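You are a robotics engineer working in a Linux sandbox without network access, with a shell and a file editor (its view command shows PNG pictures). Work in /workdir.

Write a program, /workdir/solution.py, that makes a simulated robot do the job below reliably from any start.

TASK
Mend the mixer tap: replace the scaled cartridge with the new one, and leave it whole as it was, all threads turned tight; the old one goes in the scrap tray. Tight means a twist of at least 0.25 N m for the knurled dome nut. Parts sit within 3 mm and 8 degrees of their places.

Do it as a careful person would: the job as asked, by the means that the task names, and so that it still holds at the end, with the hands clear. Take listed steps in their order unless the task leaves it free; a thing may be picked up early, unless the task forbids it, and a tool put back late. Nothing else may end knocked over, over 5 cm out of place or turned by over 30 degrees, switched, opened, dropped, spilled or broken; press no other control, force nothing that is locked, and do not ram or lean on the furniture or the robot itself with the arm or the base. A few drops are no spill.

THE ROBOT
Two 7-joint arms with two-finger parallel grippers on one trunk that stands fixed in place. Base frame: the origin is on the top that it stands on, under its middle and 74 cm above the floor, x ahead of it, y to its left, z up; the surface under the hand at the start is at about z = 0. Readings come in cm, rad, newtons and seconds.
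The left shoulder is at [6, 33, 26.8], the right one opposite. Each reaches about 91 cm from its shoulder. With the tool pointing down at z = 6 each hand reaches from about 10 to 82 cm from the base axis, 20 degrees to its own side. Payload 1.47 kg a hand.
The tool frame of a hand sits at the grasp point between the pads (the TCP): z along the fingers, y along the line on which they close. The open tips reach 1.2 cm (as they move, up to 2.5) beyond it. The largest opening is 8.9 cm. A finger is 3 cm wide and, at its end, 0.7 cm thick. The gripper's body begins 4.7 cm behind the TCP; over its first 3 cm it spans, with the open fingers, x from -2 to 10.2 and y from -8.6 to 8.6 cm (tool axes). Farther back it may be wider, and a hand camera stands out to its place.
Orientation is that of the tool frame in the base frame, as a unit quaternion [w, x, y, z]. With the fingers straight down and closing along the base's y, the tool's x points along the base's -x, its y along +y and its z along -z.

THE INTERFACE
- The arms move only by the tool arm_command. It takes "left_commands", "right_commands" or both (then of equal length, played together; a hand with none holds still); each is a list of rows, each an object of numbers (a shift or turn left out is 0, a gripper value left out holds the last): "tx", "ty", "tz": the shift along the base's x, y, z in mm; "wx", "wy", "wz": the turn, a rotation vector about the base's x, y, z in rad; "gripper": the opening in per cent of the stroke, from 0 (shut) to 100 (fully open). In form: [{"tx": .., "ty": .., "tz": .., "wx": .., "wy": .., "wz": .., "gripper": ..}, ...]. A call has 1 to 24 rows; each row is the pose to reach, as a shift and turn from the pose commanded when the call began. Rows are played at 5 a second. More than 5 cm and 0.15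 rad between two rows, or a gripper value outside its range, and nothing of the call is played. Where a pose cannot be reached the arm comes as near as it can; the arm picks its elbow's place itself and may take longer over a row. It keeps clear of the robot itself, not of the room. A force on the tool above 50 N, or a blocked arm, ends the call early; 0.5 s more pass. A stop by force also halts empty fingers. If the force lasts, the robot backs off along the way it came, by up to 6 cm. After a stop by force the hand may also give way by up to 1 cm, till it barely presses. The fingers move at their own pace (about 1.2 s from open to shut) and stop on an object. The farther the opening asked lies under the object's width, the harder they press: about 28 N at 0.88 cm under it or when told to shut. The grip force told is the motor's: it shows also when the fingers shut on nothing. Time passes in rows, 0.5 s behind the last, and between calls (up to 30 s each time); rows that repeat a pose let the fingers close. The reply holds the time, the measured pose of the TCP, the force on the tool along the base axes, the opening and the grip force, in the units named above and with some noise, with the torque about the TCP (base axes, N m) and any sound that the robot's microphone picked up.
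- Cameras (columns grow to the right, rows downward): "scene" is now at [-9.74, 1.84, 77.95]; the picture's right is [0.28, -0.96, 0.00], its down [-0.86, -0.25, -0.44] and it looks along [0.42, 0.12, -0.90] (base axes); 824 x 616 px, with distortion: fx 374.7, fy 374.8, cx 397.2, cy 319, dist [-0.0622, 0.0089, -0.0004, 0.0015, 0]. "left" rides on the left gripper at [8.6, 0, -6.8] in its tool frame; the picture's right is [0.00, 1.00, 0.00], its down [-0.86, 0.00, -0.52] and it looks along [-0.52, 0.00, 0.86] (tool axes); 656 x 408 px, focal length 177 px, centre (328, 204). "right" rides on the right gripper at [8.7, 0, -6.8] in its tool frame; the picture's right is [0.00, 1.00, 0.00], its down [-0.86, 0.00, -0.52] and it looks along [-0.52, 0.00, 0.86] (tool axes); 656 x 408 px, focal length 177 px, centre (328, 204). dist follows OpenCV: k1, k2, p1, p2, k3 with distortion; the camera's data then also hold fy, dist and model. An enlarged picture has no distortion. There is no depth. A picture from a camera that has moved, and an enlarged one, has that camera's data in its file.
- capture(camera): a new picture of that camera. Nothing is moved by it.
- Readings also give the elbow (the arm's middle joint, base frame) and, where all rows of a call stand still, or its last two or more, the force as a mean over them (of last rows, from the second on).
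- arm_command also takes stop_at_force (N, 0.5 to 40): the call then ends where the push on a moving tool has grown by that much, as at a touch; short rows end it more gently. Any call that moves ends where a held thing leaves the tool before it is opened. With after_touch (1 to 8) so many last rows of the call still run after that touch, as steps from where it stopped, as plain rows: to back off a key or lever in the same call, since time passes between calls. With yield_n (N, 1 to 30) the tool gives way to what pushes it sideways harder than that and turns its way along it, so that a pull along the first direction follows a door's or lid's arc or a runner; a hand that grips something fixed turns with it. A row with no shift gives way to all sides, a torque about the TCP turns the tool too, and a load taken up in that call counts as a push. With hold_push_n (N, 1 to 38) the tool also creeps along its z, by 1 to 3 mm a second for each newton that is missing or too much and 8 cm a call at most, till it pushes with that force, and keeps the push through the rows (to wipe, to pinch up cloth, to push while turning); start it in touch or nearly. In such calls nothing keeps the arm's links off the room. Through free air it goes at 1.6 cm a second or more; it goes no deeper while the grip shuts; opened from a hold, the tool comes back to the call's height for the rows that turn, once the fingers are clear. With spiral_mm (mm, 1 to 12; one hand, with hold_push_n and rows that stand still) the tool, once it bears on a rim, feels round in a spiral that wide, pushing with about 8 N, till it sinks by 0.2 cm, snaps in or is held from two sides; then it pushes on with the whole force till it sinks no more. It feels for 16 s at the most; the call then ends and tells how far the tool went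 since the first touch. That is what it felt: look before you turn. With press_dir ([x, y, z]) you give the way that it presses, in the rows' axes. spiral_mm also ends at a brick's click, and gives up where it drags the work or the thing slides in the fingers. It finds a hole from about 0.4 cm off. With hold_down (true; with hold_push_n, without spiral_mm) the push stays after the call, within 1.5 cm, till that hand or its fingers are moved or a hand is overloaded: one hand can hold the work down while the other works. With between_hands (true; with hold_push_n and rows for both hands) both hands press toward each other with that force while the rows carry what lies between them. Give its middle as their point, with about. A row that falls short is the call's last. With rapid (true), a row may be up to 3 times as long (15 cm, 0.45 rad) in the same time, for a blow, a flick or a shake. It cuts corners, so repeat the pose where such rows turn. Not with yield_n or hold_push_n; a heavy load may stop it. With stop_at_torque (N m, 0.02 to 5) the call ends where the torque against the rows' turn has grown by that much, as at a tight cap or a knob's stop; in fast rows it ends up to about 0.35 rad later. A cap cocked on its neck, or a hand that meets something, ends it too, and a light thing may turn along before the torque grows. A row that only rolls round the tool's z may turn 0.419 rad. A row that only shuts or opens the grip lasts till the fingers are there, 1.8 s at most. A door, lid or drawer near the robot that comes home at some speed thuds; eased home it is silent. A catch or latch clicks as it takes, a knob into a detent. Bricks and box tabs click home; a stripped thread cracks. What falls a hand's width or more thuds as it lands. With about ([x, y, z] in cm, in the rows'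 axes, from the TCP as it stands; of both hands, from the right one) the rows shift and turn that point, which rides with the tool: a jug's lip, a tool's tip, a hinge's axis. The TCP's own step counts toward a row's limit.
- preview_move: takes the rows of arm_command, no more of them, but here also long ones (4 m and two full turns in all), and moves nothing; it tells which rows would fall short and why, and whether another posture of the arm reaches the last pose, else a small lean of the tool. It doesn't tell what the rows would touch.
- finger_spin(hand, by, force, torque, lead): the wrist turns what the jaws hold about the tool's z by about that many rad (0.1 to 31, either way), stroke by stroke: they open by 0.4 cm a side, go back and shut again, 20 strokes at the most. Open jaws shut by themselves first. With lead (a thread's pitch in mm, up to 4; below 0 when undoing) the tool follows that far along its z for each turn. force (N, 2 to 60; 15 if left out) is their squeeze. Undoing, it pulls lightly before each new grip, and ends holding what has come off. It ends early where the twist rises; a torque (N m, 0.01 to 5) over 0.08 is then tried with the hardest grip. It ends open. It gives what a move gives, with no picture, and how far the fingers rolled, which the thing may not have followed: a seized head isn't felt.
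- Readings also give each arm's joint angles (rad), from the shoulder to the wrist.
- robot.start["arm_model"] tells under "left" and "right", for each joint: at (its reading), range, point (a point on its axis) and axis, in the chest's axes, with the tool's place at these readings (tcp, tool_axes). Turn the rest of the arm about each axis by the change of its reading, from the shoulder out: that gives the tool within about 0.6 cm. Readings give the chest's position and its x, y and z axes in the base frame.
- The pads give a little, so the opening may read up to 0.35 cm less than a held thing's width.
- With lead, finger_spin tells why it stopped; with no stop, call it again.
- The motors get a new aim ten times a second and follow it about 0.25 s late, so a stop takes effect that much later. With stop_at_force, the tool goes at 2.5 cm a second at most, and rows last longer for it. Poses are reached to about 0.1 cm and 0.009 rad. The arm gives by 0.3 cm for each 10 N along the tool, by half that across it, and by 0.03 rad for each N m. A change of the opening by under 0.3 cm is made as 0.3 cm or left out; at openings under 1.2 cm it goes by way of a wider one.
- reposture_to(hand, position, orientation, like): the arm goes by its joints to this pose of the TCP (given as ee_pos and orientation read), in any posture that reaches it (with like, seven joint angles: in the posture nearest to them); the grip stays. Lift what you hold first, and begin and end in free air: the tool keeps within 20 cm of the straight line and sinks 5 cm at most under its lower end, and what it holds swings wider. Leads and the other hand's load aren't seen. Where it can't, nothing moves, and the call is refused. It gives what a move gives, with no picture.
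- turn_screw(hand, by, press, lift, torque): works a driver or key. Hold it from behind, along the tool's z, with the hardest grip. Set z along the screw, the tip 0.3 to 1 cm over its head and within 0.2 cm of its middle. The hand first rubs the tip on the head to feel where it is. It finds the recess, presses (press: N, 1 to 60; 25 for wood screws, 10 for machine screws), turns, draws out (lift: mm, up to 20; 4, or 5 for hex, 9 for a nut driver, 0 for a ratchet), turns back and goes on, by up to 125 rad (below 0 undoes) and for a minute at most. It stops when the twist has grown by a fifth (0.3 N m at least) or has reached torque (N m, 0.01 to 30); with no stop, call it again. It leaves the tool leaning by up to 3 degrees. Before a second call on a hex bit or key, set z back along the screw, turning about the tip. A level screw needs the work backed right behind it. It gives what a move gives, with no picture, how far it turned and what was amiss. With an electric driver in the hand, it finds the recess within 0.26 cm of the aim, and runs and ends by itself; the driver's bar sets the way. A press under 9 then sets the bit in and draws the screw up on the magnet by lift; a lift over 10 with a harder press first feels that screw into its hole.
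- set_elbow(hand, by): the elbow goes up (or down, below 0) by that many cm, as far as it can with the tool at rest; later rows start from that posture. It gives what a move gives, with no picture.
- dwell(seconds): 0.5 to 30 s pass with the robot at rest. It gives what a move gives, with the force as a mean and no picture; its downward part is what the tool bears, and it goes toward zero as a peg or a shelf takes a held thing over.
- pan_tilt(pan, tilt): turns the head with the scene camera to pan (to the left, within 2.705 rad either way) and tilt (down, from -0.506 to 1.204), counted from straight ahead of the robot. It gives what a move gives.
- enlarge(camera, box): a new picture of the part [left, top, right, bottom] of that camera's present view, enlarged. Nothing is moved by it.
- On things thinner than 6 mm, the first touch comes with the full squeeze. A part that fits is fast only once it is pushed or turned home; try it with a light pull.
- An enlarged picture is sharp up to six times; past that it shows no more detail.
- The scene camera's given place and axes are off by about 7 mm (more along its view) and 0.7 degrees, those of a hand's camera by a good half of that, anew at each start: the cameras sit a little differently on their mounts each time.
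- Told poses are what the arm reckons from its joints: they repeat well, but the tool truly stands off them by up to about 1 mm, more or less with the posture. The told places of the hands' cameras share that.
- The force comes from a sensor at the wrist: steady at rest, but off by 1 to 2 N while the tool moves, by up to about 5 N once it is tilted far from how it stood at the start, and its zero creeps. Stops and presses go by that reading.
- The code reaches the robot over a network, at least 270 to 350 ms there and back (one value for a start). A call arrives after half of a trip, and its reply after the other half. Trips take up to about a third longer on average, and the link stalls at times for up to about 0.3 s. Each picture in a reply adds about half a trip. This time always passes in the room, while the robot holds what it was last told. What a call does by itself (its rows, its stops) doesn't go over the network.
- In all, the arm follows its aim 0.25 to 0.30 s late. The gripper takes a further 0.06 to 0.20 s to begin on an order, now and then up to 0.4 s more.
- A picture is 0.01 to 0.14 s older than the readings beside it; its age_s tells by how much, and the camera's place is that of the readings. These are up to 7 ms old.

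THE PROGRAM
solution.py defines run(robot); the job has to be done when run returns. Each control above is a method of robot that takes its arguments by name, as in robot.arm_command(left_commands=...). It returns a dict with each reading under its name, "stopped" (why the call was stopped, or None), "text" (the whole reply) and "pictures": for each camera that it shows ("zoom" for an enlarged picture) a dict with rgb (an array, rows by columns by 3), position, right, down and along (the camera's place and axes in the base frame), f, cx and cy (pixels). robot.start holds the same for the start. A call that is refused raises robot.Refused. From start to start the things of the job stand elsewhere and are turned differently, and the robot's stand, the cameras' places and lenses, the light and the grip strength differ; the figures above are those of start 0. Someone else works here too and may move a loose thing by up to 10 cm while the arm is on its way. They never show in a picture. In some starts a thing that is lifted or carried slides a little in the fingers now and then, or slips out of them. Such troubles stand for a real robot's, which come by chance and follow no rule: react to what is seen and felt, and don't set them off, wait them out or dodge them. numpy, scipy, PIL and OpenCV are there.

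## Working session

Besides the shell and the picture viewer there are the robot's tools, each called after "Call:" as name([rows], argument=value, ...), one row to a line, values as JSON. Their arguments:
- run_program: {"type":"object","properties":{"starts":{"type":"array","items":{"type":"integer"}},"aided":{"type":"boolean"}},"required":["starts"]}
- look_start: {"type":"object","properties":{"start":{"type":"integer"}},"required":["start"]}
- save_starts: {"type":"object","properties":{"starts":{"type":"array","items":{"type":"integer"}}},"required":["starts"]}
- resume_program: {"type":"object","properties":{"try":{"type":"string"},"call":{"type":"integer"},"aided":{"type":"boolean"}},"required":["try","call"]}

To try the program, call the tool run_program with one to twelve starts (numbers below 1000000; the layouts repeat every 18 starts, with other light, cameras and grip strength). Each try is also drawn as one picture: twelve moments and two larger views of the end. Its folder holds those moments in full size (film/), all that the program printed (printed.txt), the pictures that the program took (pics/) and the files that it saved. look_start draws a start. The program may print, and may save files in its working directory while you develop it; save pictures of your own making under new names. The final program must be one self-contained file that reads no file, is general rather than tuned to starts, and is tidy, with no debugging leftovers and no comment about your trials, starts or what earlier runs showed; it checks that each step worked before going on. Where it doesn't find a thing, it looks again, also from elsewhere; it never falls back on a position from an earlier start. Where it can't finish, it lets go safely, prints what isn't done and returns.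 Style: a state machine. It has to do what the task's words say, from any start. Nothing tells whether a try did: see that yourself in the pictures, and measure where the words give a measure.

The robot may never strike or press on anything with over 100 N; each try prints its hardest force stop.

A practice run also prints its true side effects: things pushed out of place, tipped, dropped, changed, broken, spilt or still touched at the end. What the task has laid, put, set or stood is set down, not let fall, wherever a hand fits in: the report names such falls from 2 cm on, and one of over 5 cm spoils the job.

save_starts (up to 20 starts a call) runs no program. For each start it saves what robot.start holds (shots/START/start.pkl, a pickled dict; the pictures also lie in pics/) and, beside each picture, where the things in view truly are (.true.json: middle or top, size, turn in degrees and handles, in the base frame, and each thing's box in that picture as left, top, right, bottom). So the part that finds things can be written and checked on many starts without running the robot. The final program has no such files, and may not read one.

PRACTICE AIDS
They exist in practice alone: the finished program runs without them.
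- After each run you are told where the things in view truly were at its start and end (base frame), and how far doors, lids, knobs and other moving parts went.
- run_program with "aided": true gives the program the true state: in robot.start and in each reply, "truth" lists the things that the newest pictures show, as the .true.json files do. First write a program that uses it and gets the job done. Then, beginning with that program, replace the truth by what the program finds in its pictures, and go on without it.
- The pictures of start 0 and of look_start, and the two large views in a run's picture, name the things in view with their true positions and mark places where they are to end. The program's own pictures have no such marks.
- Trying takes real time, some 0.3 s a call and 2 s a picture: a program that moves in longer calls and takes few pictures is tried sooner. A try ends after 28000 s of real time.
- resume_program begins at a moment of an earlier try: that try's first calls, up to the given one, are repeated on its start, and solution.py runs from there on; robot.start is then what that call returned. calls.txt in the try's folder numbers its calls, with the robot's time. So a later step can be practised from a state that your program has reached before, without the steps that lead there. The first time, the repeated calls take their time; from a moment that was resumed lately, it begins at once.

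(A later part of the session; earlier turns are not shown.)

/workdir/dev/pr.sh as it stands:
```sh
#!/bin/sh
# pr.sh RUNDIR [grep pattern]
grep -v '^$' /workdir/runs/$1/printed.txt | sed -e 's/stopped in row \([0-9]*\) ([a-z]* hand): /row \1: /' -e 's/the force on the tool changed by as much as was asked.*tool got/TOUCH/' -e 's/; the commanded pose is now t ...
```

Call:
run_program(starts=[0,2,13,17], aided=true)

```text
start 0: the program ran to its end; ended at 2855 s after 1875 calls; force stops 0; side effects: none; picture: runs/021_start0/film.png
truly, at the start (base frame, cm): new cartridge middle [13.0, 10.1, 3.3], turned 11.0 degrees; knurled dome nut middle [18.0, 25.0, 10.9], turned 0.0 degrees; tap lever middle [18.0, 21.5, 14.1], turned 0.0 degrees; scrap top [18.9, -10.4, 0.4], turned -65.0 degrees; leaflet middle [39.6, 37.4, 13.3], turned -75.0 degrees; scrap tray middle [18.9, -10.4, 1.5], turned -65.0 degrees
truly, at the end (base frame, cm): new cartridge middle [13.0, 10.1, 3.3], turned 11.0 degrees; knurled dome nut middle [18.0, 25.0, 11.2], turned -125.0 degrees; tap lever middle [31.9, 5.0, 1.7], turned -79.0 degrees; scaled cartridge middle [18.0, 25.0, 11.0], turned 0.0 degrees; scrap top [18.9, -10.4, 0.4], turned -65.0 degrees; leaflet middle [39.6, 37.4, 13.3], turned -75.0 degrees
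tilt 0 | err [-19.07   7.02  -7.71] 46deg truetilt 0 BAD
[1855 t2812]   seek old merit 0.20
[1864 t2830]   examine old right merit 0.00 at [18.12 25.04  7.7 ] yaw -0 tilt 0 | err [ 0.12  0.04 -0.  ] -0deg truetilt 0
[1865 t2830]   examine old scene merit 0.10 at [-0.67 33.43  0.  ] yaw 81 tilt 0 | err [-18.68   8.44  -7.7 ] 81deg truetilt 0 BAD
[1866 t2830]   examine old scene merit 0.20 at [ -1.78 -33.07   1.73] yaw 37 tilt 90 | err [-17.83 -60.66  -7.69] 37deg truetilt 0 BAD
[1867 t2830]   examine old right merit 0.20 at [ 37.01 -35.22   1.72] yaw -49 tilt 90 | err [ 16.54 -62.32  -7.7 ] -49deg truetilt 0 BAD
[1867 t2830]   seek old merit 0.20
Setback in putting the scaled cartridge in the tray: the scaled cartridge is nowhere to be seen.
[1874 t2853] == withdraw cpu 649
Not done: putting the scaled cartridge in the tray; fitting the new cartridge; setting the dome nut on; tightening the dome nut; setting the lever on; pressing the lever home; the last look
[1875 t2855] END cpu 649

start 2: the program ran to its end; ended at 563 s after 333 calls; force stops 0; side effects: none; picture: runs/021_start2/film.png
truly, at the start (base frame, cm): new cartridge middle [11.0, 1.2, 3.3], turned 122.0 degrees; knurled dome nut middle [18.0, 15.0, 10.9], turned 0.0 degrees; tap lever middle [18.0, 11.5, 14.1], turned 0.0 degrees; scrap top [18.8, -15.9, 0.4], turned -118.0 degrees; leaflet middle [49.8, 3.4, 13.3], turned -103.0 degrees; scrap tray middle [18.8, -15.9, 1.5], turned -118.0 degrees
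truly, at the end (base frame, cm): new cartridge middle [18.0, 15.1, 11.0], turned -180.0 degrees; knurled dome nut middle [18.0, 15.0, 10.9], turned -56.0 degrees; tap lever middle [18.0, 11.5, 14.1], turned 0.0 degrees; scaled cartridge middle [19.2, -16.0, 3.7], turned -38.0 degrees; scrap top [18.8, -15.9, 0.4], turned -118.0 degrees; scrap tray middle [18.8, -15.9, 1.5], turned -118.0 degrees; leaflet middle [49.8, 3.4, 13.3], turned -103.0 degrees
.66 at [18.11 15.05 12.7 ] yaw -0 tilt 0 | err [0.1  0.15 0.3 ] -0deg truetilt 1
[302 t511] == latch_lever cpu 23
[307 t522]     arm_command right stopped: stopped in row 10 (right hand): the force on the tool changed by as much as was asked; the commanded pose now lies on the row's line, as far along as the tool got [] p [18.07, 15.03, 17.54] F [-0.1, -0.1, 0.9] w 0.0
[323 t545]     arm_command right stopped: None ['heard: snap'] p [18.06, 14.97, 17.42] F [-0.7, -3.7, 26.6] w 0.0
[324 t546]   pressed to [18.07 14.89 17.43]
[327 t550]   examine lever right merit 0.63 at [18.11 15.04 12.45] yaw -0 tilt 0 | err [0.09 0.14 0.05] -0deg truetilt 0
[327 t550] == inspect cpu 24
[332 t557]   examine old right merit 0.75 at [ 19.24 -15.88   0.42] yaw -39 tilt 0 | err [0.06 0.11 0.01] -1deg truetilt 0
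[333 t557]   examine tray right merit 0.88 at [ 18.87 -15.85  -0.03] yaw 62 tilt 0 | err [ 0.06  0.04 -0.08] 0deg truetilt 0
[333 t557] == withdraw cpu 25
The tap is mended.
[334 t563] END cpu 25

start 13: the program ran to its end; ended at 598 s after 353 calls; force stops 0; side effects: none; picture: runs/021_start13/film.png
truly, at the start (base frame, cm): new cartridge middle [20.2, -29.8, 3.3], turned -167.0 degrees; knurled dome nut middle [19.8, -8.5, 10.9], turned 45.0 degrees; tap lever middle [22.2, -10.9, 14.1], turned 45.0 degrees; scrap top [36.3, -39.7, 0.4], turned -79.0 degrees; leaflet middle [36.8, 6.1, 13.3], turned -25.0 degrees; scrap tray middle [36.3, -39.7, 1.5], turned -79.0 degrees
truly, at the end (base frame, cm): new cartridge middle [19.8, -8.4, 11.0], turned 45.0 degrees; knurled dome nut middle [19.8, -8.5, 10.9], turned 0.0 degrees; tap lever middle [22.3, -10.9, 14.1], turned 45.0 degrees; scaled cartridge middle [36.3, -39.3, 3.7], turned -102.0 degrees; scrap top [36.3, -39.7, 0.4], turned -79.0 degrees; scrap tray middle [36.3, -39.7, 1.5], turned -79.0 degrees; leaflet middle [36.8, 6.1, 13.3], turned -25.0 degrees
 at [19.81 -8.42 12.54] yaw 45 tilt 1 | err [-0.04  0.07  0.11] 0deg truetilt 1
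[325 t550] == latch_lever cpu 25
[331 t562]     arm_command right stopped: stopped in row 10 (right hand): the force on the tool changed by as much as was asked; the commanded pose now lies on the row's line, as far along as the tool got [] p [19.88, -8.42, 17.58] F [0.9, 0.0, 0.4] w 0.0
[343 t579]     arm_command right stopped: None ['heard: snap'] p [19.86, -8.42, 17.46] F [-3.2, -2.4, 23.9] w 0.0
[344 t580]   pressed to [19.86 -8.42 17.48]
[347 t584]   examine lever right merit 0.86 at [19.84 -8.44 12.38] yaw 46 tilt 0 | err [-0.03  0.08 -0.02] 1deg truetilt 0
[347 t584] == inspect cpu 26
[352 t593]   examine old right merit 0.85 at [ 36.35 -39.28   0.41] yaw -102 tilt 0 | err [0.04 0.01 0.  ] 0deg truetilt 0
[353 t593]   examine tray right merit 0.67 at [ 36.28 -39.67  -0.03] yaw 101 tilt 0 | err [-0.02  0.03 -0.07] 0deg truetilt 0
[353 t593] == withdraw cpu 27
The tap is mended.
[354 t598] END cpu 27

start 17: the program ran to its end; ended at 578 s after 335 calls; force stops 0; side effects: none; picture: runs/021_start17/film.png
truly, at the start (base frame, cm): new cartridge middle [22.4, -5.2, 3.3], turned -21.0 degrees; knurled dome nut middle [18.0, 10.0, 10.9], turned 0.0 degrees; tap lever middle [18.0, 6.5, 14.1], turned 0.0 degrees; scrap top [23.5, -18.8, 0.4], turned -57.0 degrees; leaflet middle [49.2, 2.0, 13.3], turned -94.0 degrees; scrap tray middle [23.5, -18.8, 1.5], turned -57.0 degrees
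truly, at the end (base frame, cm): knurled dome nut middle [18.0, 10.0, 10.9], turned -17.0 degrees; tap lever middle [18.1, 6.5, 14.1], turned 1.0 degrees; scaled cartridge middle [23.5, -19.0, 3.7], turned 19.0 degrees; scrap top [23.5, -18.8, 0.4], turned -57.0 degrees; scrap tray middle [23.5, -18.8, 1.5], turned -57.0 degrees; leaflet middle [49.2, 2.0, 13.3], turned -94.0 degrees
.86 at [17.99  9.96 12.62] yaw -1 tilt 3 | err [0.05 0.01 0.43] 0deg truetilt 4 BAD
[308 t530] == latch_lever cpu 28
[314 t542]     arm_command left stopped: stopped in row 10 (left hand): the force on the tool changed by as much as was asked; the commanded pose now lies on the row's line, as far along as the tool got [] p [17.99, 10.03, 17.59] F [0.3, 0.4, 1.1] w 0.0
[325 t559]     arm_command left stopped: None ['heard: snap'] p [17.98, 10.06, 17.45] F [-1.2, 4.7, 22.1] w 0.0
[326 t560]   pressed to [17.98 10.06 17.46]
[329 t564]   examine lever left merit 0.71 at [17.93 10.02 12.31] yaw 1 tilt 0 | err [-0.12  0.11 -0.09] -0deg truetilt 0
[329 t564] == inspect cpu 28
[334 t572]   examine old left merit 0.82 at [ 23.52 -19.01   0.41] yaw 19 tilt 0 | err [ 0.02 -0.01  0.01] -0deg truetilt 0
[335 t572]   examine tray left merit 0.71 at [ 23.46 -18.81  -0.06] yaw 123 tilt 1 | err [-0.05  0.01 -0.16] -0deg truetilt 0
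[335 t572] == withdraw cpu 30
The tap is mended.
[336 t578] END cpu 30
```

```bash
cd /workdir; dev/pr.sh 021_start0 | head -130
```

```text
[1 t0] == survey cpu 1
[2 t0]   examine leaflet right merit 0.63 at [39.64 38.26  0.28] yaw -73 tilt 1 | err [ 0.13  0.59 -0.17] 2deg truetilt 0
[3 t0]   examine leaflet right merit 0.73 at [39.67 38.21  0.57] yaw -73 tilt 1 | err [0.2  0.56 0.1 ] 2deg truetilt 0
[3 t0]   seek leaflet merit 0.73
[4 t0]   examine whole right merit 0.75 at [18.01 25.39  0.73] yaw 0 tilt 1
[4 t0]   seek whole merit 0.75
[5 t0]   examine tray left merit 0.94 at [ 19.36 -10.37   0.  ] yaw 114 tilt 0 | err [ 0.45  0.03 -0.03] -1deg truetilt 0 BAD
[5 t0]   seek tray merit 0.94
[6 t0]   examine new scene merit 0.63 at [13.57  9.38  0.17] yaw -167 tilt 1 | err [ 0.55 -0.7   0.15] 2deg truetilt 0 BAD
[7 t0]   examine new scene merit 0.58 at [13.58  9.41  0.01] yaw -167 tilt 0 | err [ 0.57 -0.68  0.  ] 2deg truetilt 0 BAD
[8 t0]   examine new scene merit 0.63 at [13.64  9.4   0.11] yaw 13 tilt 2 | err [ 0.55 -0.69  0.06] 2deg truetilt 0 BAD
[9 t0]   examine new scene merit 0.64 at [13.65  9.42  0.13] yaw 12 tilt 2 | err [ 0.55 -0.69  0.07] 1deg truetilt 0 BAD
[9 t0]   seek new merit 0.64
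[9 t0] == measure_tap cpu 12
[41 t62]   calibrated right 8 tap [18.12 25.04 -0.  ] -0.2 [18.0, 25.0, 10.9] 0.0 [ 0.18 -0.09  0.63] [ 0.09 -0.62 -0.07]
[46 t70]   examine leaflet right merit 0.79 at [40.   37.97 -0.14] yaw -75 tilt 0 | err [ 0.4   0.54 -0.21] 0deg truetilt 0
[46 t70] == remove_lever cpu 18
[47 t70]    preview: right hand would fall short: row 20, 21, 22 (row 20: the arm would meet the other arm; short by 1.1 cm and 0.0 rad; another posture of the arm reaches the last pose)
[54 t85]  right took lever lean 0 roll 0.5 w 3.76 square True
[55 t87]     right stopped: None ['heard: pop'] p [18.13, 25.05, 17.42] F [0.1, 0.8, -1.7] w 3.76
[62 t95]   load lever seen True at [35.32  5.62  7.5 ] yaw -79 tilt 0 | err [ 0.07  0.1  -0.01] -0deg truetilt 0
[65 t101]     right stopped: row 7: TOUCH p [35.38, 5.66, 2.73] F [-0.5, -0.1, 0.1] w 3.76
[65 t101]   lowered lever to [35.35  5.63  0.  ] left -0.02
[68 t104]   examine lever right merit 0.92 at [35.39  5.66 -0.01] yaw -79 tilt 0 | err [ 0.14  0.01 -0.01] -0deg truetilt 0
[68 t104] == remove_nut cpu 19
[75 t117]  right took nut lean 0 roll -0.8 w 5.28 square True
[78 t119]    stroke done 1.40 of -1.6..1.4 turned 1.40 M [ 0.03 -0.03 -0.01] F [-1.8  1.9 -0.2] j [ 0.28 -0.17 -0.45]
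[79 t121]     right stopped: row 5: TOUCH p [18.0, 25.11, 12.21] F [-0.7, 1.2, -0.2] w 5.28
[87 t136]    stroke done 1.40 of -1.6..1.4 turned 4.40 M [-0.08  0.03 -0.04] F [-2.3 -3.5  1.4] j [ 0.51 -0.32 -0.35]
[88 t138]     right stopped: row 5: TOUCH p [18.04, 24.99, 12.29] F [-1.5, -0.1, -0.1] w 5.28
[96 t154]    stroke done 1.40 of -1.6..1.4 turned 7.40 M [-0.04 -0.09 -0.04] F [-3.  -1.6  0.2] j [ 0.56 -0.36 -0.33]
[97 t156]     right stopped: row 4: TOUCH p [18.02, 24.99, 12.3] F [-1.4, -0.6, -0.1] w 5.28
[105 t171]    stroke done 1.40 of -1.6..1.4 turned 10.40 M [-0.02 -0.13 -0.05] F [-3.2 -1.3  0. ] j [ 0.53 -0.33 -0.34]
[106 t173]     right stopped: row 5: TOUCH p [18.0, 25.02, 12.39] F [-1.6, 0.1, -0.2] w 5.28
Setback in undoing the dome nut: reposture_to was refused: it found no way there; nothing moved.
[110 t178] == take_stock cpu 19
[113 t182]    preview: right hand would fall short: row 1 (row 1: the arm would meet the other arm; short by 1.4 cm and 0.0 rad; another posture of the arm reaches the last pose)
[114 t182]    preview: right hand would fall short: row 1, 2 (row 1: the arm would meet the other arm; short by 2.2 cm and 0.0 rad; another posture of the arm reaches the last pose)
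[115 t182]    preview: right hand would fall short: row 1 (row 1: the arm would meet the other arm; short by 1.4 cm and 0.0 rad; another posture of the arm reaches the last pose)
[116 t182]    preview: right hand would fall short: row 1 (row 1: the arm would meet the other arm; short by 1.4 cm and 0.0 rad; another posture of the arm reaches the last pose)
[117 t182]    preview: right hand would fall short: row 1 (row 1: the arm would meet the other arm; short by 1.4 cm and 0.0 rad; another posture of the arm reaches the last pose)
[118 t182]    preview: right hand would fall short: row 1, 2 (row 1: the arm would meet the other arm; short by 1.4 cm and 0.0 rad; another posture of the arm reaches the last pose)
[119 t182]    preview: right hand would fall short: row 1 (row 1: the arm would meet the other arm; short by 1.4 cm and 0.0 rad; another posture of the arm reaches the last pose)
[120 t182]    preview: right hand would fall short: row 1 (row 1: the arm would meet the other arm; short by 1.4 cm and 0.0 rad; another posture of the arm reaches the last pose)
[121 t182]    preview: right hand would fall short: row 1 (row 1: the arm would meet the other arm; short by 1.4 cm and 0.0 rad; another posture of the arm reaches the last pose)
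[122 t182]    preview: right hand would fall short: row 1, 2 (row 1: the arm would meet the other arm; short by 3.0 cm and 0.0 rad; another posture of the arm reaches the last pose)
[123 t182]    preview: right hand would fall short: row 1, 2, 3 (row 1: the arm would meet the other arm; short by 3.0 cm and 0.0 rad; another posture of the arm reaches the last pose)
[124 t182]    preview: right hand would fall short: row 1 (row 1: the arm would meet the other arm; short by 3.0 cm and 0.0 rad; another posture of the arm reaches the last pose)
Setback in undoing the dome nut: there is no way to bring the dome nut to its place.
[124 t182] == take_stock cpu 19
[132 t198]   load nut seen False at [46.    2.99  7.49] yaw 12 tilt 0 | err [ 28.   -22.01  -2.41] 0deg truetilt 0 BAD
[135 t204]     right stopped: row 8: TOUCH p [45.96, 2.99, 1.86] F [0.1, 0.5, 0.5] w 7.05
[135 t204]   lowered nut to [46.  3.  0.] left -0.70
[138 t207]   examine nut right merit 0.02 at [44.69  5.85  2.62] yaw -29 tilt 90 | err [ 26.07 -20.27  -9.9 ] 0deg truetilt 0 BAD
[142 t207]   examine nut scene merit 0.40 at [22.8  27.67  3.56] yaw 60 tilt 180 | err [ 4.8   2.67 -8.9 ] -0deg truetilt 0 BAD
[143 t207]   examine nut scene merit 0.58 at [38.73 14.37  2.61] yaw -165 tilt 90 | err [20.4  -9.39 -9.91] -0deg truetilt 0 BAD
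[144 t207]   examine nut left merit 0.34 at [27.39 53.09  2.62] yaw -75 tilt 90 | err [ 8.16 27.75 -9.9 ] -0deg truetilt 0 BAD
[145 t207]   examine nut scene merit 0.13 at [ -0.56 -33.02   2.56] yaw -180 tilt 180 | err [-18.55 -58.02  -9.9 ] 0deg truetilt 0 BAD
[145 t207]   seek nut merit 0.58
[153 t221]   examine nut right merit 0.35 at [15.27  5.98  2.74] yaw -173 tilt 92 | err [ -2.87 -17.75  -9.85] 0deg truetilt 0 BAD
[154 t221]   examine nut right merit 0.20 at [ 9.98 34.82  2.64] yaw -65 tilt 90 | err [-6.87 10.37 -9.88] 0deg truetilt 0 BAD
[155 t221]   examine nut scene merit 0.39 at [22.49 27.85  3.56] yaw 105 tilt 180 | err [ 4.49  2.85 -8.9 ] 0deg truetilt 0 BAD
[156 t221]   examine nut scene merit 0.14 at [ -0.75 -33.01   2.56] yaw -180 tilt 180 | err [-18.75 -58.01  -9.91] 0deg truetilt 0 BAD
[156 t221]   seek nut merit 0.39
[156 t221] == remove_nut cpu 27
[156 t221] == scrap_old cpu 27
[162 t240]     right stopped: row 5: TOUCH p [18.89, 25.05, 15.19] F [-0.1, -0.3, 1.1] w 2.76
Setback in putting the scaled cartridge in the tray: the fingers missed the scaled cartridge.
[164 t243] == take_stock cpu 29
[168 t243]   examine old right merit 0.11 at [18.12 25.04  6.92] yaw 87 tilt 0 | err [ 0.12  0.04 -0.78] 87deg truetilt 0 BAD
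[169 t243]   examine old right merit 0.25 at [ 6.11 21.66  1.73] yaw -102 tilt 90 | err [-15.07  -2.68  -7.7 ] 78deg truetilt 0 BAD
[170 t243]   examine old right merit 0.18 at [  3.05 -28.24   1.75] yaw 126 tilt 90 | err [-12.32 -51.35  -7.7 ] -54deg truetilt 0 BAD
[171 t243]   examine old scene merit 0.14 at [-1.  32.1 -0. ] yaw 4 tilt 0 | err [-19.     7.11  -7.71] 4deg truetilt 0 BAD
[171 t243]   seek old merit 0.25
[180 t259]   examine old right merit 0.17 at [18.12 25.04  7.68] yaw 0 tilt 0 | err [ 0.12  0.04 -0.02] 0deg truetilt 0
[181 t259]   examine old right merit 0.08 at [  8.63 -28.12   1.73] yaw -126 tilt 90 | err [-12.01 -51.23  -7.71] 54deg truetilt 0 BAD
[182 t259]   examine old right merit 0.18 at [  1.38 -32.28   1.72] yaw -69 tilt 90 | err [-19.65 -58.43  -7.81] -69deg truetilt 0 BAD
[183 t259]   examine old right merit 0.07 at [  3.41 -27.6    0.01] yaw 130 tilt 0 | err [-14.59 -52.6   -7.69] -50deg truetilt 0 BAD
[183 t259]   seek old merit 0.18
[192 t275]   examine old right merit 0.23 at [18.12 25.04  7.41] yaw 90 tilt 0 | err [ 0.12  0.04 -0.29] 90deg truetilt 0
[193 t275]   examine old right merit 0.20 at [49.5  -1.36  0.01] yaw 101 tilt 0 | err [ 31.5  -26.36  -7.69] -79deg truetilt 0 BAD
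[194 t275]   examine old right merit 0.21 at [24.33 25.62  2.73] yaw -152 tilt 90 | err [ 4.81  3.48 -6.7 ] 28deg truetilt 0 BAD
[195 t275]   examine old left merit 0.26 at [26.25 55.02  1.73] yaw 40 tilt 90 | err [ 8.32 26.77 -7.97] 40deg truetilt 0 BAD
[195 t275]   seek old merit 0.26
[204 t294]   examine old right merit 0.14 at [18.12 25.04  8.04] yaw -3 tilt 0 | err [0.12 0.04 0.34] -3deg truetilt 0 BAD
[205 t294]   examine old right merit 0.36 at [13.1 10.2  0. ] yaw 9 tilt 0 | err [ -4.9  -14.79  -7.7 ] 9deg truetilt 0 BAD
[206 t294]   examine old right merit 0.19 at [37.48 16.76  1.73] yaw -59 tilt 90 | err [17.71 -5.52 -7.97] -59deg truetilt 0 BAD
[207 t294]   examine old right merit 0.13 at [23.16 20.54  2.73] yaw -90 tilt 90 | err [ 1.92 -4.44 -6.7 ] 90deg truetilt 0 BAD
[207 t294]   seek old merit 0.36
[217 t313]   examine old right merit 0.12 at [18.16 25.11  7.54] yaw 4 tilt 0 | err [ 0.18  0.12 -0.17] 4deg truetilt 0
[218 t313]   examine old scene merit 0.10 at [-3.64 35.12  1.73] yaw -143 tilt 90 | err [-19.67   7.54  -7.7 ] 37deg truetilt 0 BAD
[219 t313]   examine old right merit 0.16 at [37.51 15.92  0.01] yaw 58 tilt 0 | err [19.5  -9.08 -7.69] 58deg truetilt 0 BAD
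[220 t313]   examine old left merit 0.28 at [26.74 55.03  1.73] yaw 4 tilt 90 | err [ 8.96 26.79 -7.7 ] 4deg truetilt 0 BAD
[220 t313]   seek old merit 0.28
[228 t327]   examine old right merit 0.00 at [18.12 25.04  7.7 ] yaw -0 tilt 0 | err [ 0.12  0.04 -0.  ] -0deg truetilt 0
[229 t327]   examine old scene merit 0.09 at [-3.68 35.12  1.73] yaw -142 tilt 90 | err [-19.69   7.55  -7.7 ] 38deg truetilt 0 BAD
[230 t327]   examine old left merit 0.25 at [26.12 55.02  1.73] yaw 74 tilt 90 | err [ 8.27 26.78 -7.97] 74deg truetilt 0 BAD
[231 t327]   examine old left merit 0.17 at [36.35 19.65  1.77] yaw -5 tilt 90 | err [18.05 -8.58 -7.67] -5deg truetilt 0 BAD
[231 t327]   seek old merit 0.25
[240 t345]   examine old right merit 0.00 at [18.12 25.04  7.7 ] yaw -0 tilt 0 | err [ 0.12  0.04 -0.  ] -0deg truetilt 0
[241 t345]   examine old right merit 0.15 at [ 25.88 -11.26   2.13] yaw 137 tilt 90 | err [  5.62 -33.92  -7.56] -43deg truetilt 0 BAD
[242 t345]   examine old scene merit 0.10 at [-3.7  35.14  1.73] yaw -142 tilt 90 | err [-19.7    7.58  -7.7 ] 38deg truetilt 0 BAD
[243 t345]   examine old left merit 0.27 at [26.71 54.99  1.73] yaw 5 tilt 90 | err [ 8.96 26.76 -7.7 ] 5deg truetilt 0 BAD
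[243 t345]   seek old merit 0.27
[253 t365]   examine old right merit 0.00 at [18.12 25.04  7.7 ] yaw -0 tilt 0 | err [ 0.12  0.04 -0.  ] -0deg truetilt 0
[254 t365]   examine old right merit 0.21 at [35.15 22.9   1.78] yaw -159 tilt 90 | err [15.97  0.92 -7.76] 21deg truetilt 0 BAD
[255 t365]   examine old scene merit 0.19 at [ -1.56 -32.96   1.73] yaw 36 tilt 90 | err [-17.63 -60.58  -7.7 ] 36deg truetilt 0 BAD
[256 t365]   examine old scene merit 0.20 at [25.39 29.02  2.73] yaw -14 tilt 90 | err [ 5.52  1.37 -6.97] -14deg truetilt 0 BAD
[256 t365]   seek old merit 0.21
[264 t380]   examine old right merit 0.00 at [18.12 25.04  7.7 ] yaw -0 tilt 0 | err [ 0.12  0.04 -0.  ] -0deg truetilt 0
[265 t380]   examine old right merit 0.15 at [ 26.   -11.9    2.13] yaw -135 tilt 90 | err [  5.73 -34.58  -7.3 ] 45deg truetilt 0 BAD
[266 t380]   examine old left merit 0.24 at [12.15 15.44  1.73] yaw -25 tilt 90 | err [ -7.21 -12.51  -7.7 ] -25deg truetilt 0 BAD
[267 t380]   examine old scene merit 0.19 at [ -1.52 -32.94   1.74] yaw 33 tilt 90 | err [-17.74 -60.65  -7.69] 33deg truetilt 0 BAD
[267 t380]   seek old merit 0.24
[276 t399]   examine old right merit 0.00 at [18.12 25.04  7.7 ] yaw -0 tilt 0 | err [ 0.12  0.04 -0.  ] -0deg truetilt 0
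[277 t399]   examine old right merit 0.25 at [24.17 -9.99  0.4 ] yaw -68 tilt 0 | err [  6.16 -34.99  -7.3 ] -68deg truetilt 0 BAD
[278 t399]   examine old scene merit 0.18 at [ -1.52 -32.94   1.74] yaw 33 tilt 90 | err [-17.74 -60.65  -7.69] 33deg truetilt 0 BAD
[279 t399]   examine old left merit 0.18 at [15.04 30.32  1.  ] yaw -85 tilt 0 | err [-2.95  5.33 -6.71] -85deg truetilt 0 BAD
[279 t399]   seek old merit 0.25
[296 t430]   examine old right merit 0.18 at [18.11 25.03  7.53] yaw -1 tilt 0 | err [ 0.11  0.03 -0.17] -1deg truetilt 0
[297 t430]   examine old scene merit 0.10 at [-3.23 34.76  1.73] yaw 34 tilt 90 | err [-19.4    7.08  -7.7 ] 34deg truetilt 0 BAD
[298 t430]   examine old right merit 0.25 at [  0.08 -30.83   1.73] yaw 16 tilt 90 | err [-19.58 -58.62  -7.98] 16deg truetilt 0 BAD
[299 t430]   examine old right merit 0.14 at [35.79 20.96  1.73] yaw 4 tilt 90 | err [18.02 -7.28 -7.7 ] 4deg truetilt 0 BAD
[299 t430]   seek old merit 0.25
[306 t444]   examine old right merit 0.08 at [18.13 25.04  8.13] yaw -84 tilt 0 | err [0.13 0.04 0.43] -84deg truetilt 0 BAD
[307 t444]   examine old right merit 0.24 at [27.77 47.88  1.71] yaw -72 tilt 90 | err [ 9.   26.03 -7.99] -72deg truetilt 0 BAD
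[308 t444]   examine old scene merit 0.09 at [-3.2  34.45  1.73] yaw -139 tilt 90 | err [-19.07   7.01  -7.7 ] 41deg truetilt 0 BAD
[309 t444]   examine old scene merit 0.14 at [ -1.93 -33.04   1.73] yaw 35 tilt 90 | err [-18.08 -60.71  -7.7 ] 35deg truetilt 0 BAD
[309 t444]   seek old merit 0.24
[318 t463]   examine old right merit 0.12 at [18.12 25.05  7.68] yaw 1 tilt 0 | err [ 0.12  0.05 -0.02] 1deg truetilt 0
```

View /workdir/runs/021_start0/film.png

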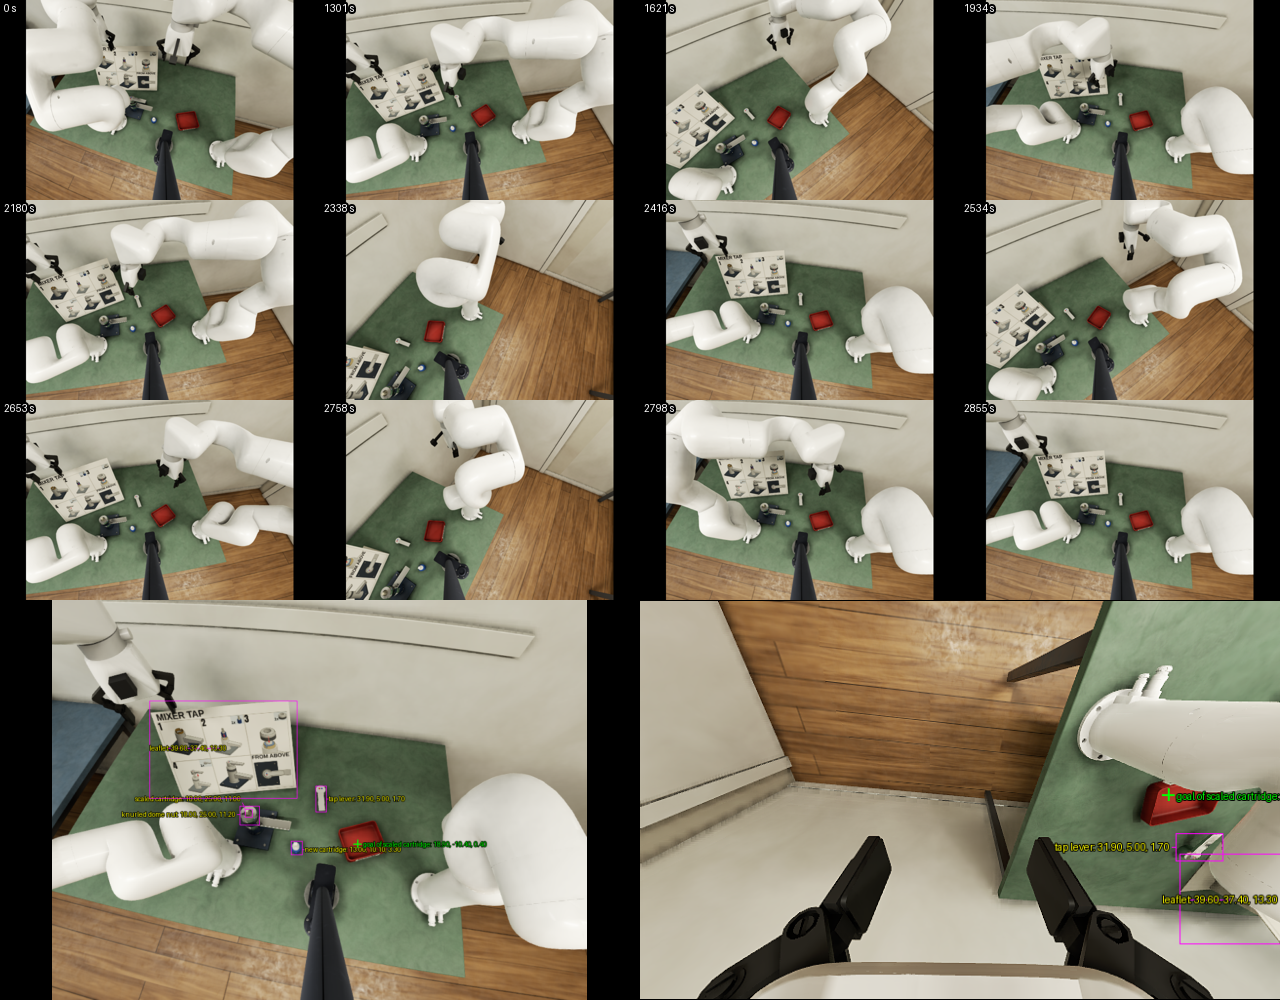

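```bash
cd /workdir; cat dev/k1.py; cat dev/data.py | head -40; python dev/k1.py 021_start0 45 46 47 104 105 106 107 108 109 110 111 112 113 2>&1 | cut -c1-400
```

```text
from replay import *
np.set_printoptions(precision=2,suppress=True,linewidth=190,legacy='1.25')
L=logof(sys.argv[1])
for i in map(int,sys.argv[2:]):
    n,a,r=L[i]; side='left' if 'left_commands' in a or a.get('hand')=='left' else 'right'
    rows=a.get(side+'_commands')
    print(i,n,{k:v for k,v in a.items() if 'commands' not in k},rows and (len(rows),{k:round(v,2) for k,v in rows[-1].items() if abs(v)>.005 or k=='gripper'}),'->',r.get(side+'_ee_pos'),r.get(side+'_ft_force'),r.get(side+'_moment'),r.get(side+'_grip_width'))
# datasets for offline checks
import json,pickle,glob,sys,os,numpy as np
def load(*names):
    g={}
    for n in names: exec(compile(open(f'/workdir/src/{n}.py').read(),n,'exec'),g)
    return g
TN={'lever':'tap lever','nut':'knurled dome nut','old':'scaled cartridge','new':'new cartridge','tray':'scrap tray','leaflet':'leaflet'}
def st(x,y,z,yaw):
    c,s=np.cos(yaw),np.sin(yaw); return np.array([[c,-s,0,x],[s,c,0,y],[0,0,1,z],[0,0,0,1.]])
def poses(raw):
    out={}
    for k,n in TN.items():
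        if n in raw:
            t=raw[n]; P=st(*t['centre'][:2],t['foot_top_z'][0],np.radians(t['yaw']))
            if k=='lever': P=P@st(0,3.45,0,0)
            out[k]=P
    return out
TRAYS={4:None}
def layout(s):
    s%=18; th={}
    for f in glob.glob(f'/workdir/shots/{s}/pics/*.true.json'):
        for t in json.load(open(f))['things']: th[t['name']]=t
    P=poses(th); P['tap']=st(*P['nut'][:2,3],0,np.radians(th['tap lever']['yaw']))
    if s==14: P['tray']=st(44.7,-34.5,0,np.radians(-51))
    return P
def shot(s): return pickle.load(open(f'/workdir/shots/{s}/start.pkl','rb'))
def log(r): return pickle.load(open(f'/workdir/runs/{r}/log.pkl','rb'))
45 enlarge {'camera': 'right', 'box': [211.1202542161117, 179.23922599008466, 505.9966115210983, 362.6379360212349]} None -> None None None None
46 preview_move {} (22, {'tx': -30.52, 'ty': 3.78, 'tz': -188.64, 'wz': -1.94}) -> None None None None
47 preview_move {} (20, {'tx': -30.52, 'ty': 3.78, 'tz': -188.64, 'wz': -1.67}) -> None None None None
104 arm_command {} (8, {'tz': 0.72, 'wz': 3.0}) -> [18.01, 25.02, 12.39] [-3.2, -1.3, 0.0] [-0.02, -0.13, -0.05] 5.28
105 arm_command {'stop_at_force': 6} (9, {'tz': 9.0}) -> [18.0, 25.02, 12.39] [-1.6, 0.1, -0.2] [-0.06, -0.08, 0.04] 5.28
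106 arm_command {} (1, {'tx': 1.18, 'ty': 0.24, 'tz': 0.15}) -> [18.01, 25.01, 12.38] [-4.0, -2.3, 0.6] [-0.04, -0.31, -0.03] 5.28
107 arm_command {} (1, {'gripper': 79.21}) -> [18.01, 25.01, 12.38] [-0.2, 0.6, -0.2] [-0.08, -0.03, 0.0] 7.05
108 arm_command {} (1, {'tz': 30.0}) -> [18.22, 25.0, 15.38] [-0.1, 0.3, -0.3] [-0.05, -0.02, 0.0] 7.05
109 arm_command {} (8, {'wz': -3.0}) -> [18.27, 25.07, 15.41] [-0.1, 0.4, -0.3] [-0.05, -0.01, 0.0] 7.05
110 arm_command {'stop_at_force': 10} (7, {'tz': 18.47}) -> [18.25, 25.03, 17.33] [0.0, 0.7, 0.0] [-0.1, 0.01, -0.01] 7.05
111 arm_command {} (1, {'tz': 10.0}) -> [18.22, 25.12, 17.75] [-0.3, 0.3, -0.1] [-0.04, -0.05, 0.0] 7.05
112 preview_move {} (20, {'tx': 278.82, 'ty': -220.44, 'tz': -156.95, 'wz': 1.81}) -> None None None None
113 preview_move {} (24, {'tx': 278.82, 'ty': -220.44, 'tz': -156.95, 'wz': 2.34}) -> None None None None
```

```bash
cd /workdir; cat dev/fake.py; cat dev/replay.py; cat dev/ed.py
```

```text
# kinematic stand-in for the robot: checks planning and job logic offline (vision = truth)
import sys,time,copy,traceback; sys.path.insert(0,'/workdir/dev')
import vis; from vis import *
G=Job.run.__globals__
class Fake:
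    class Refused(Exception): pass
    def __init__(s,n,verbose=False):
        s.start=shot(n); s.now={k:v for k,v in s.start.items()}; l=StillLink(s.start); s.model={a:Arm(l,a) for a in('left','right')}
        s.cmd={a:m.pose for a,m in s.model.items()}; s.t=0; s.calls=Counter(); s.verbose=verbose
        lay=layout(n); s.true={k:lay[k] for k in('tap','tray','new','leaflet') if k in lay}
        if 'tray' not in s.true: s.true['tray']={4:standing(25,3,0,.3),9:standing(40,-45,0,.3),15:standing(20,0,0,.3)}[n%18]
        for k in('old','nut','lever'): s.true[k]=s.true['tap']@shift(z=SEAT_HEIGHT[k])
        s.true['whole']=s.true['tap']; s.mingap=99
    def reply(s,text='',stopped=None): return {**s.now,'t':s.t,'text':text,'stopped':stopped,'pictures':{}}
    def poses(s,side,rows):
        out=[]
        for r in rows:
            P=turn(r['wx'],r['wy'],r['wz'])@s.cmd[side]; P[:3,3]=s.cmd[side][:3,3]+np.array([r['tx'],r['ty'],r['tz']])/10; out.append(P)
        return out
    def set(s,side,P):
        s.cmd[side]=P; s.now[side+'_ee_pos']=list(P[:3,3]); s.now[side+'_orientation']=list(np.roll(Rotation.from_matrix(P[:3,:3]).as_quat(),1))
        j=s.model[side].posture(P)
        if j is not None: s.now[side+'_joint angles']=list(j)
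    def arm_command(s,left_commands=None,right_commands=None,**o):
        side='left' if left_commands else 'right'; rows=left_commands or right_commands; ps=s.poses(side,rows); s.t+=.2*len(rows)+.8
        for a,b in zip([s.cmd[side]]+ps,ps):
            d,an=apart(a,b)
            if d>5 or an>(.419 if abs(a[2,2]-b[2,2])<1e-3 and d<.1 else .15): raise s.Refused(f'row too long {d:.1f} {an:.2f}')
        s.set(side,ps[-1])
        if 'gripper' in rows[-1]: s.now[side+'_grip_width']=rows[-1]['gripper']*STROKE/100 or s.width
        return s.reply()
    def preview_move(s,left_commands=None,right_commands=None):
        side='left' if left_commands else 'right'; ps=s.poses(side,left_commands or right_commands); s.t+=.3
        old=G['ROLL_LIMIT']; G['ROLL_LIMIT']=3.0; bad=[p for p in ps[::2]+ps[-1:] if apart(p,s.model[side].rest_tool)[0]>12 and s.model[side].posture(p) is None]; G['ROLL_LIMIT']=old
        if bad and s.verbose: print('      preview short',place_of(bad[0]))
        s.calls['short']+=bool(bad)
        return s.reply('fall short' if bad else 'ok')
    def reposture_to(s,hand,like,**k): s.t+=1; s.now[hand+'_joint angles']=like; return s.reply()
    def dwell(s,seconds): return s.reply()
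    def pan_tilt(s,**k): return s.reply()
def install(job,fake,events):
    room,eyes,hands=job.room,job.eyes,job.hands; true=fake.true
    def sighting(name,guess):
        P=true[name]
        if guess is not None: P=min((P@turn(z=a) for a in ALIKE_TURNS.get(name,[0])),key=lambda e:apart(e,guess)[1])
        return Sighting(.9,P)
    eyes.wide=lambda c:View(fake.start['pictures'][c]); eyes.close_up=lambda *a:None
    eyes.examine=lambda n,c,g:sighting(n,g) if apart(true[n],g)[0]<4 else Sighting(0,g); eyes.seek=sighting
    eyes.shows_mat=lambda *a:True; eyes.measure_load=lambda a:True
    eyes.calibrate=lambda side,sh,shots:(eyes.calibrated.add(side),fake.calls.update(shots=len(shots)),true['tap'])[2]
    close_on=hands.close_on
    def close(arm,name,grip):
        fake.width=grip.width; close_on(arm,name,grip); fake.width=0
        if fake.verbose: print(f'   {fake.t:.0f} {arm.side} takes {name} at',place_of(true[name]),'tilt',round(np.degrees(tilt_of(true[name]))),'lean',round(np.degrees(lean_of(arm.pose))),'roll',round(arm.roll(arm.pose),1),'w',grip.width)
    hands.close_on=close
    def feel(arm,goal,force,step=.3):
        down=arm.held and goal[2,3]<arm.aim[2,3]-.5
        arm.line(shift(z=1.0)@goal if down else goal,step); return bool(down) or force==3
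    hands.feel=feel; hands.press=lambda arm,enough:job.link.sounds.append('heard: snap')
    def und(s): fake.calls[f'range{s.way} {s.last-s.first:.1f}']=round(s.arm.roll(s.axis),1); s.advance(s.last,.4); fake.width=5.25; s.grip_anew(); fake.width=0; return .5
    G['Strokes'].undo=G['Strokes'].tighten=und
    release=hands.release
    def rel(arm):
        n=arm.held; P=arm.load_pose
        if not room.over_tap(P):
            t=np.degrees(tilt_of(P)); m=carry(P,SHAPES[n].middle); z=room.ground([m],n)[0,2]
            if t<35: Q=turn(z=yaw_of(P))
            elif n=='lever': Q=min(TOPPLED[n],key=lambda r:apart(r,P)[1])
            else: Q=level_stance(n,P)
            P=shift(*m[:2],z)@SHAPES[n].grounded(Q@shift(*-np.zeros(3)))
        true[n]=P; release(arm); fake.calls['puts']+=1
        if fake.verbose: print(f'   {fake.t:.0f} puts {n} at',place_of(P),'tilt',round(np.degrees(tilt_of(arm.aim@inverse(np.eye(4))))),round(np.degrees(tilt_of(P))))
    hands.release=rel
    for state,f in events.items():
        def wrap(state=state,f=f,old=getattr(job,state),done=[]):
            if not done: done.append(1); f(job,fake)
            return old()
        setattr(job,state,wrap)
def play(n,events={},verbose=False):
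    fake=Fake(n,verbose); fake.width=0; job=Job(fake); install(job,fake,events); t0=time.time(); out=[]
    G['print']=lambda *a:(out.append(' '.join(map(str,a))),verbose and print(*a))
    try: job.run()
    except Exception: out.append(traceback.format_exc()[-900:])
    print(n,job.arm.side,'idle',place_of(job.room.other(job.arm).pose),job.room.other(job.arm).reading('joint angles')[:3],f'sim {fake.t:.0f}s cpu {time.time()-t0:.0f}s',dict(fake.calls),out[:3],out[3:][-1:],flush=True)
    return job,fake
if __name__=='__main__':
    for n in map(int,sys.argv[1:]): play(n,verbose=len(sys.argv)<4)
# replays a logged run through the present sources: replay.py RUN [last call]
import sys,pickle,glob,cv2,numpy as np
def unpack(r): return {**r,'pictures':{k:{**p,'rgb':cv2.imdecode(p['rgb'],1)} for k,p in r['pictures'].items()}}
def logof(run): return pickle.load(open(sorted(glob.glob(f'/workdir/runs/{run}*/log.pkl'))[0],'rb'))
class Stop(BaseException): pass
class Replay:
    class Refused(Exception): pass
    def __init__(s,run,last=10**9): s.log=logof(run); s.start=unpack(s.log[0][2]); s.i=0; s.last=last
    def __getattr__(s,name):
        def f(**a):
            if name=='reposture_to' and s.log[s.i+1][0]!=name: return unpack([e for e in s.log[:s.i+1] if 'left_ee_pos' in e[2]][-1][2])
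            s.i+=1
            while s.i<len(s.log) and s.log[s.i][0]=='reposture_to'!=name: s.i+=1
            if s.i<len(s.log)-3 and s.log[s.i][0]!=name:
                for k in (1,2):
                    if s.log[s.i+k][0]==name: s.i+=k; break
                else:
                    if name=='arm_command': s.i-=1; return unpack([e for e in s.log[:s.i+1] if 'left_ee_pos' in e[2]][-1][2])
            if s.i>=min(len(s.log),s.last): raise Stop('end')
            if s.log[s.i][0]!=name: raise Stop(f'call {s.i}: {name} instead of {s.log[s.i][0]}')
            return unpack(s.log[s.i][2])
        return f
def program(hooks=True):
    g={}
    for f in sorted(glob.glob('/workdir/src/*.py'))+['/workdir/dev/hooks.py']*hooks: exec(compile(open(f).read(),f,'exec'),g)
    return g
def go(g,run,last=10**9):
    r=Replay(run,last)
    if 'note' in g: g['note'](r.start); g['LOG'].clear(); g['LOG'].append(None)
    job=g['Job'](r)
    try: job.run()
    except Stop as e: print('stop:',e)
    return job,r
if __name__=='__main__': go(program(),sys.argv[1],*map(int,sys.argv[2:]))
def sub(f,a,b):
    f=f if '/' in f else [x for x in __import__('glob').glob('/workdir/src/*.py') if x.split('/')[-1].startswith(f)][0]
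    s=open(f).read(); assert s.count(a)==1,(f,a,s.count(a)); open(f,'w').write(s.replace(a,b))
def between(f,a,b,new):
    f=f if '/' in f else [x for x in __import__('glob').glob('/workdir/src/*.py') if x.split('/')[-1].startswith(f)][0]
    s=open(f).read(); assert s.count(a)==1,(f,a,s.count(a)); i=s.index(a); j=s.index(b,i+len(a)) if b else len(s); open(f,'w').write(s[:i]+new+s[j:])
```

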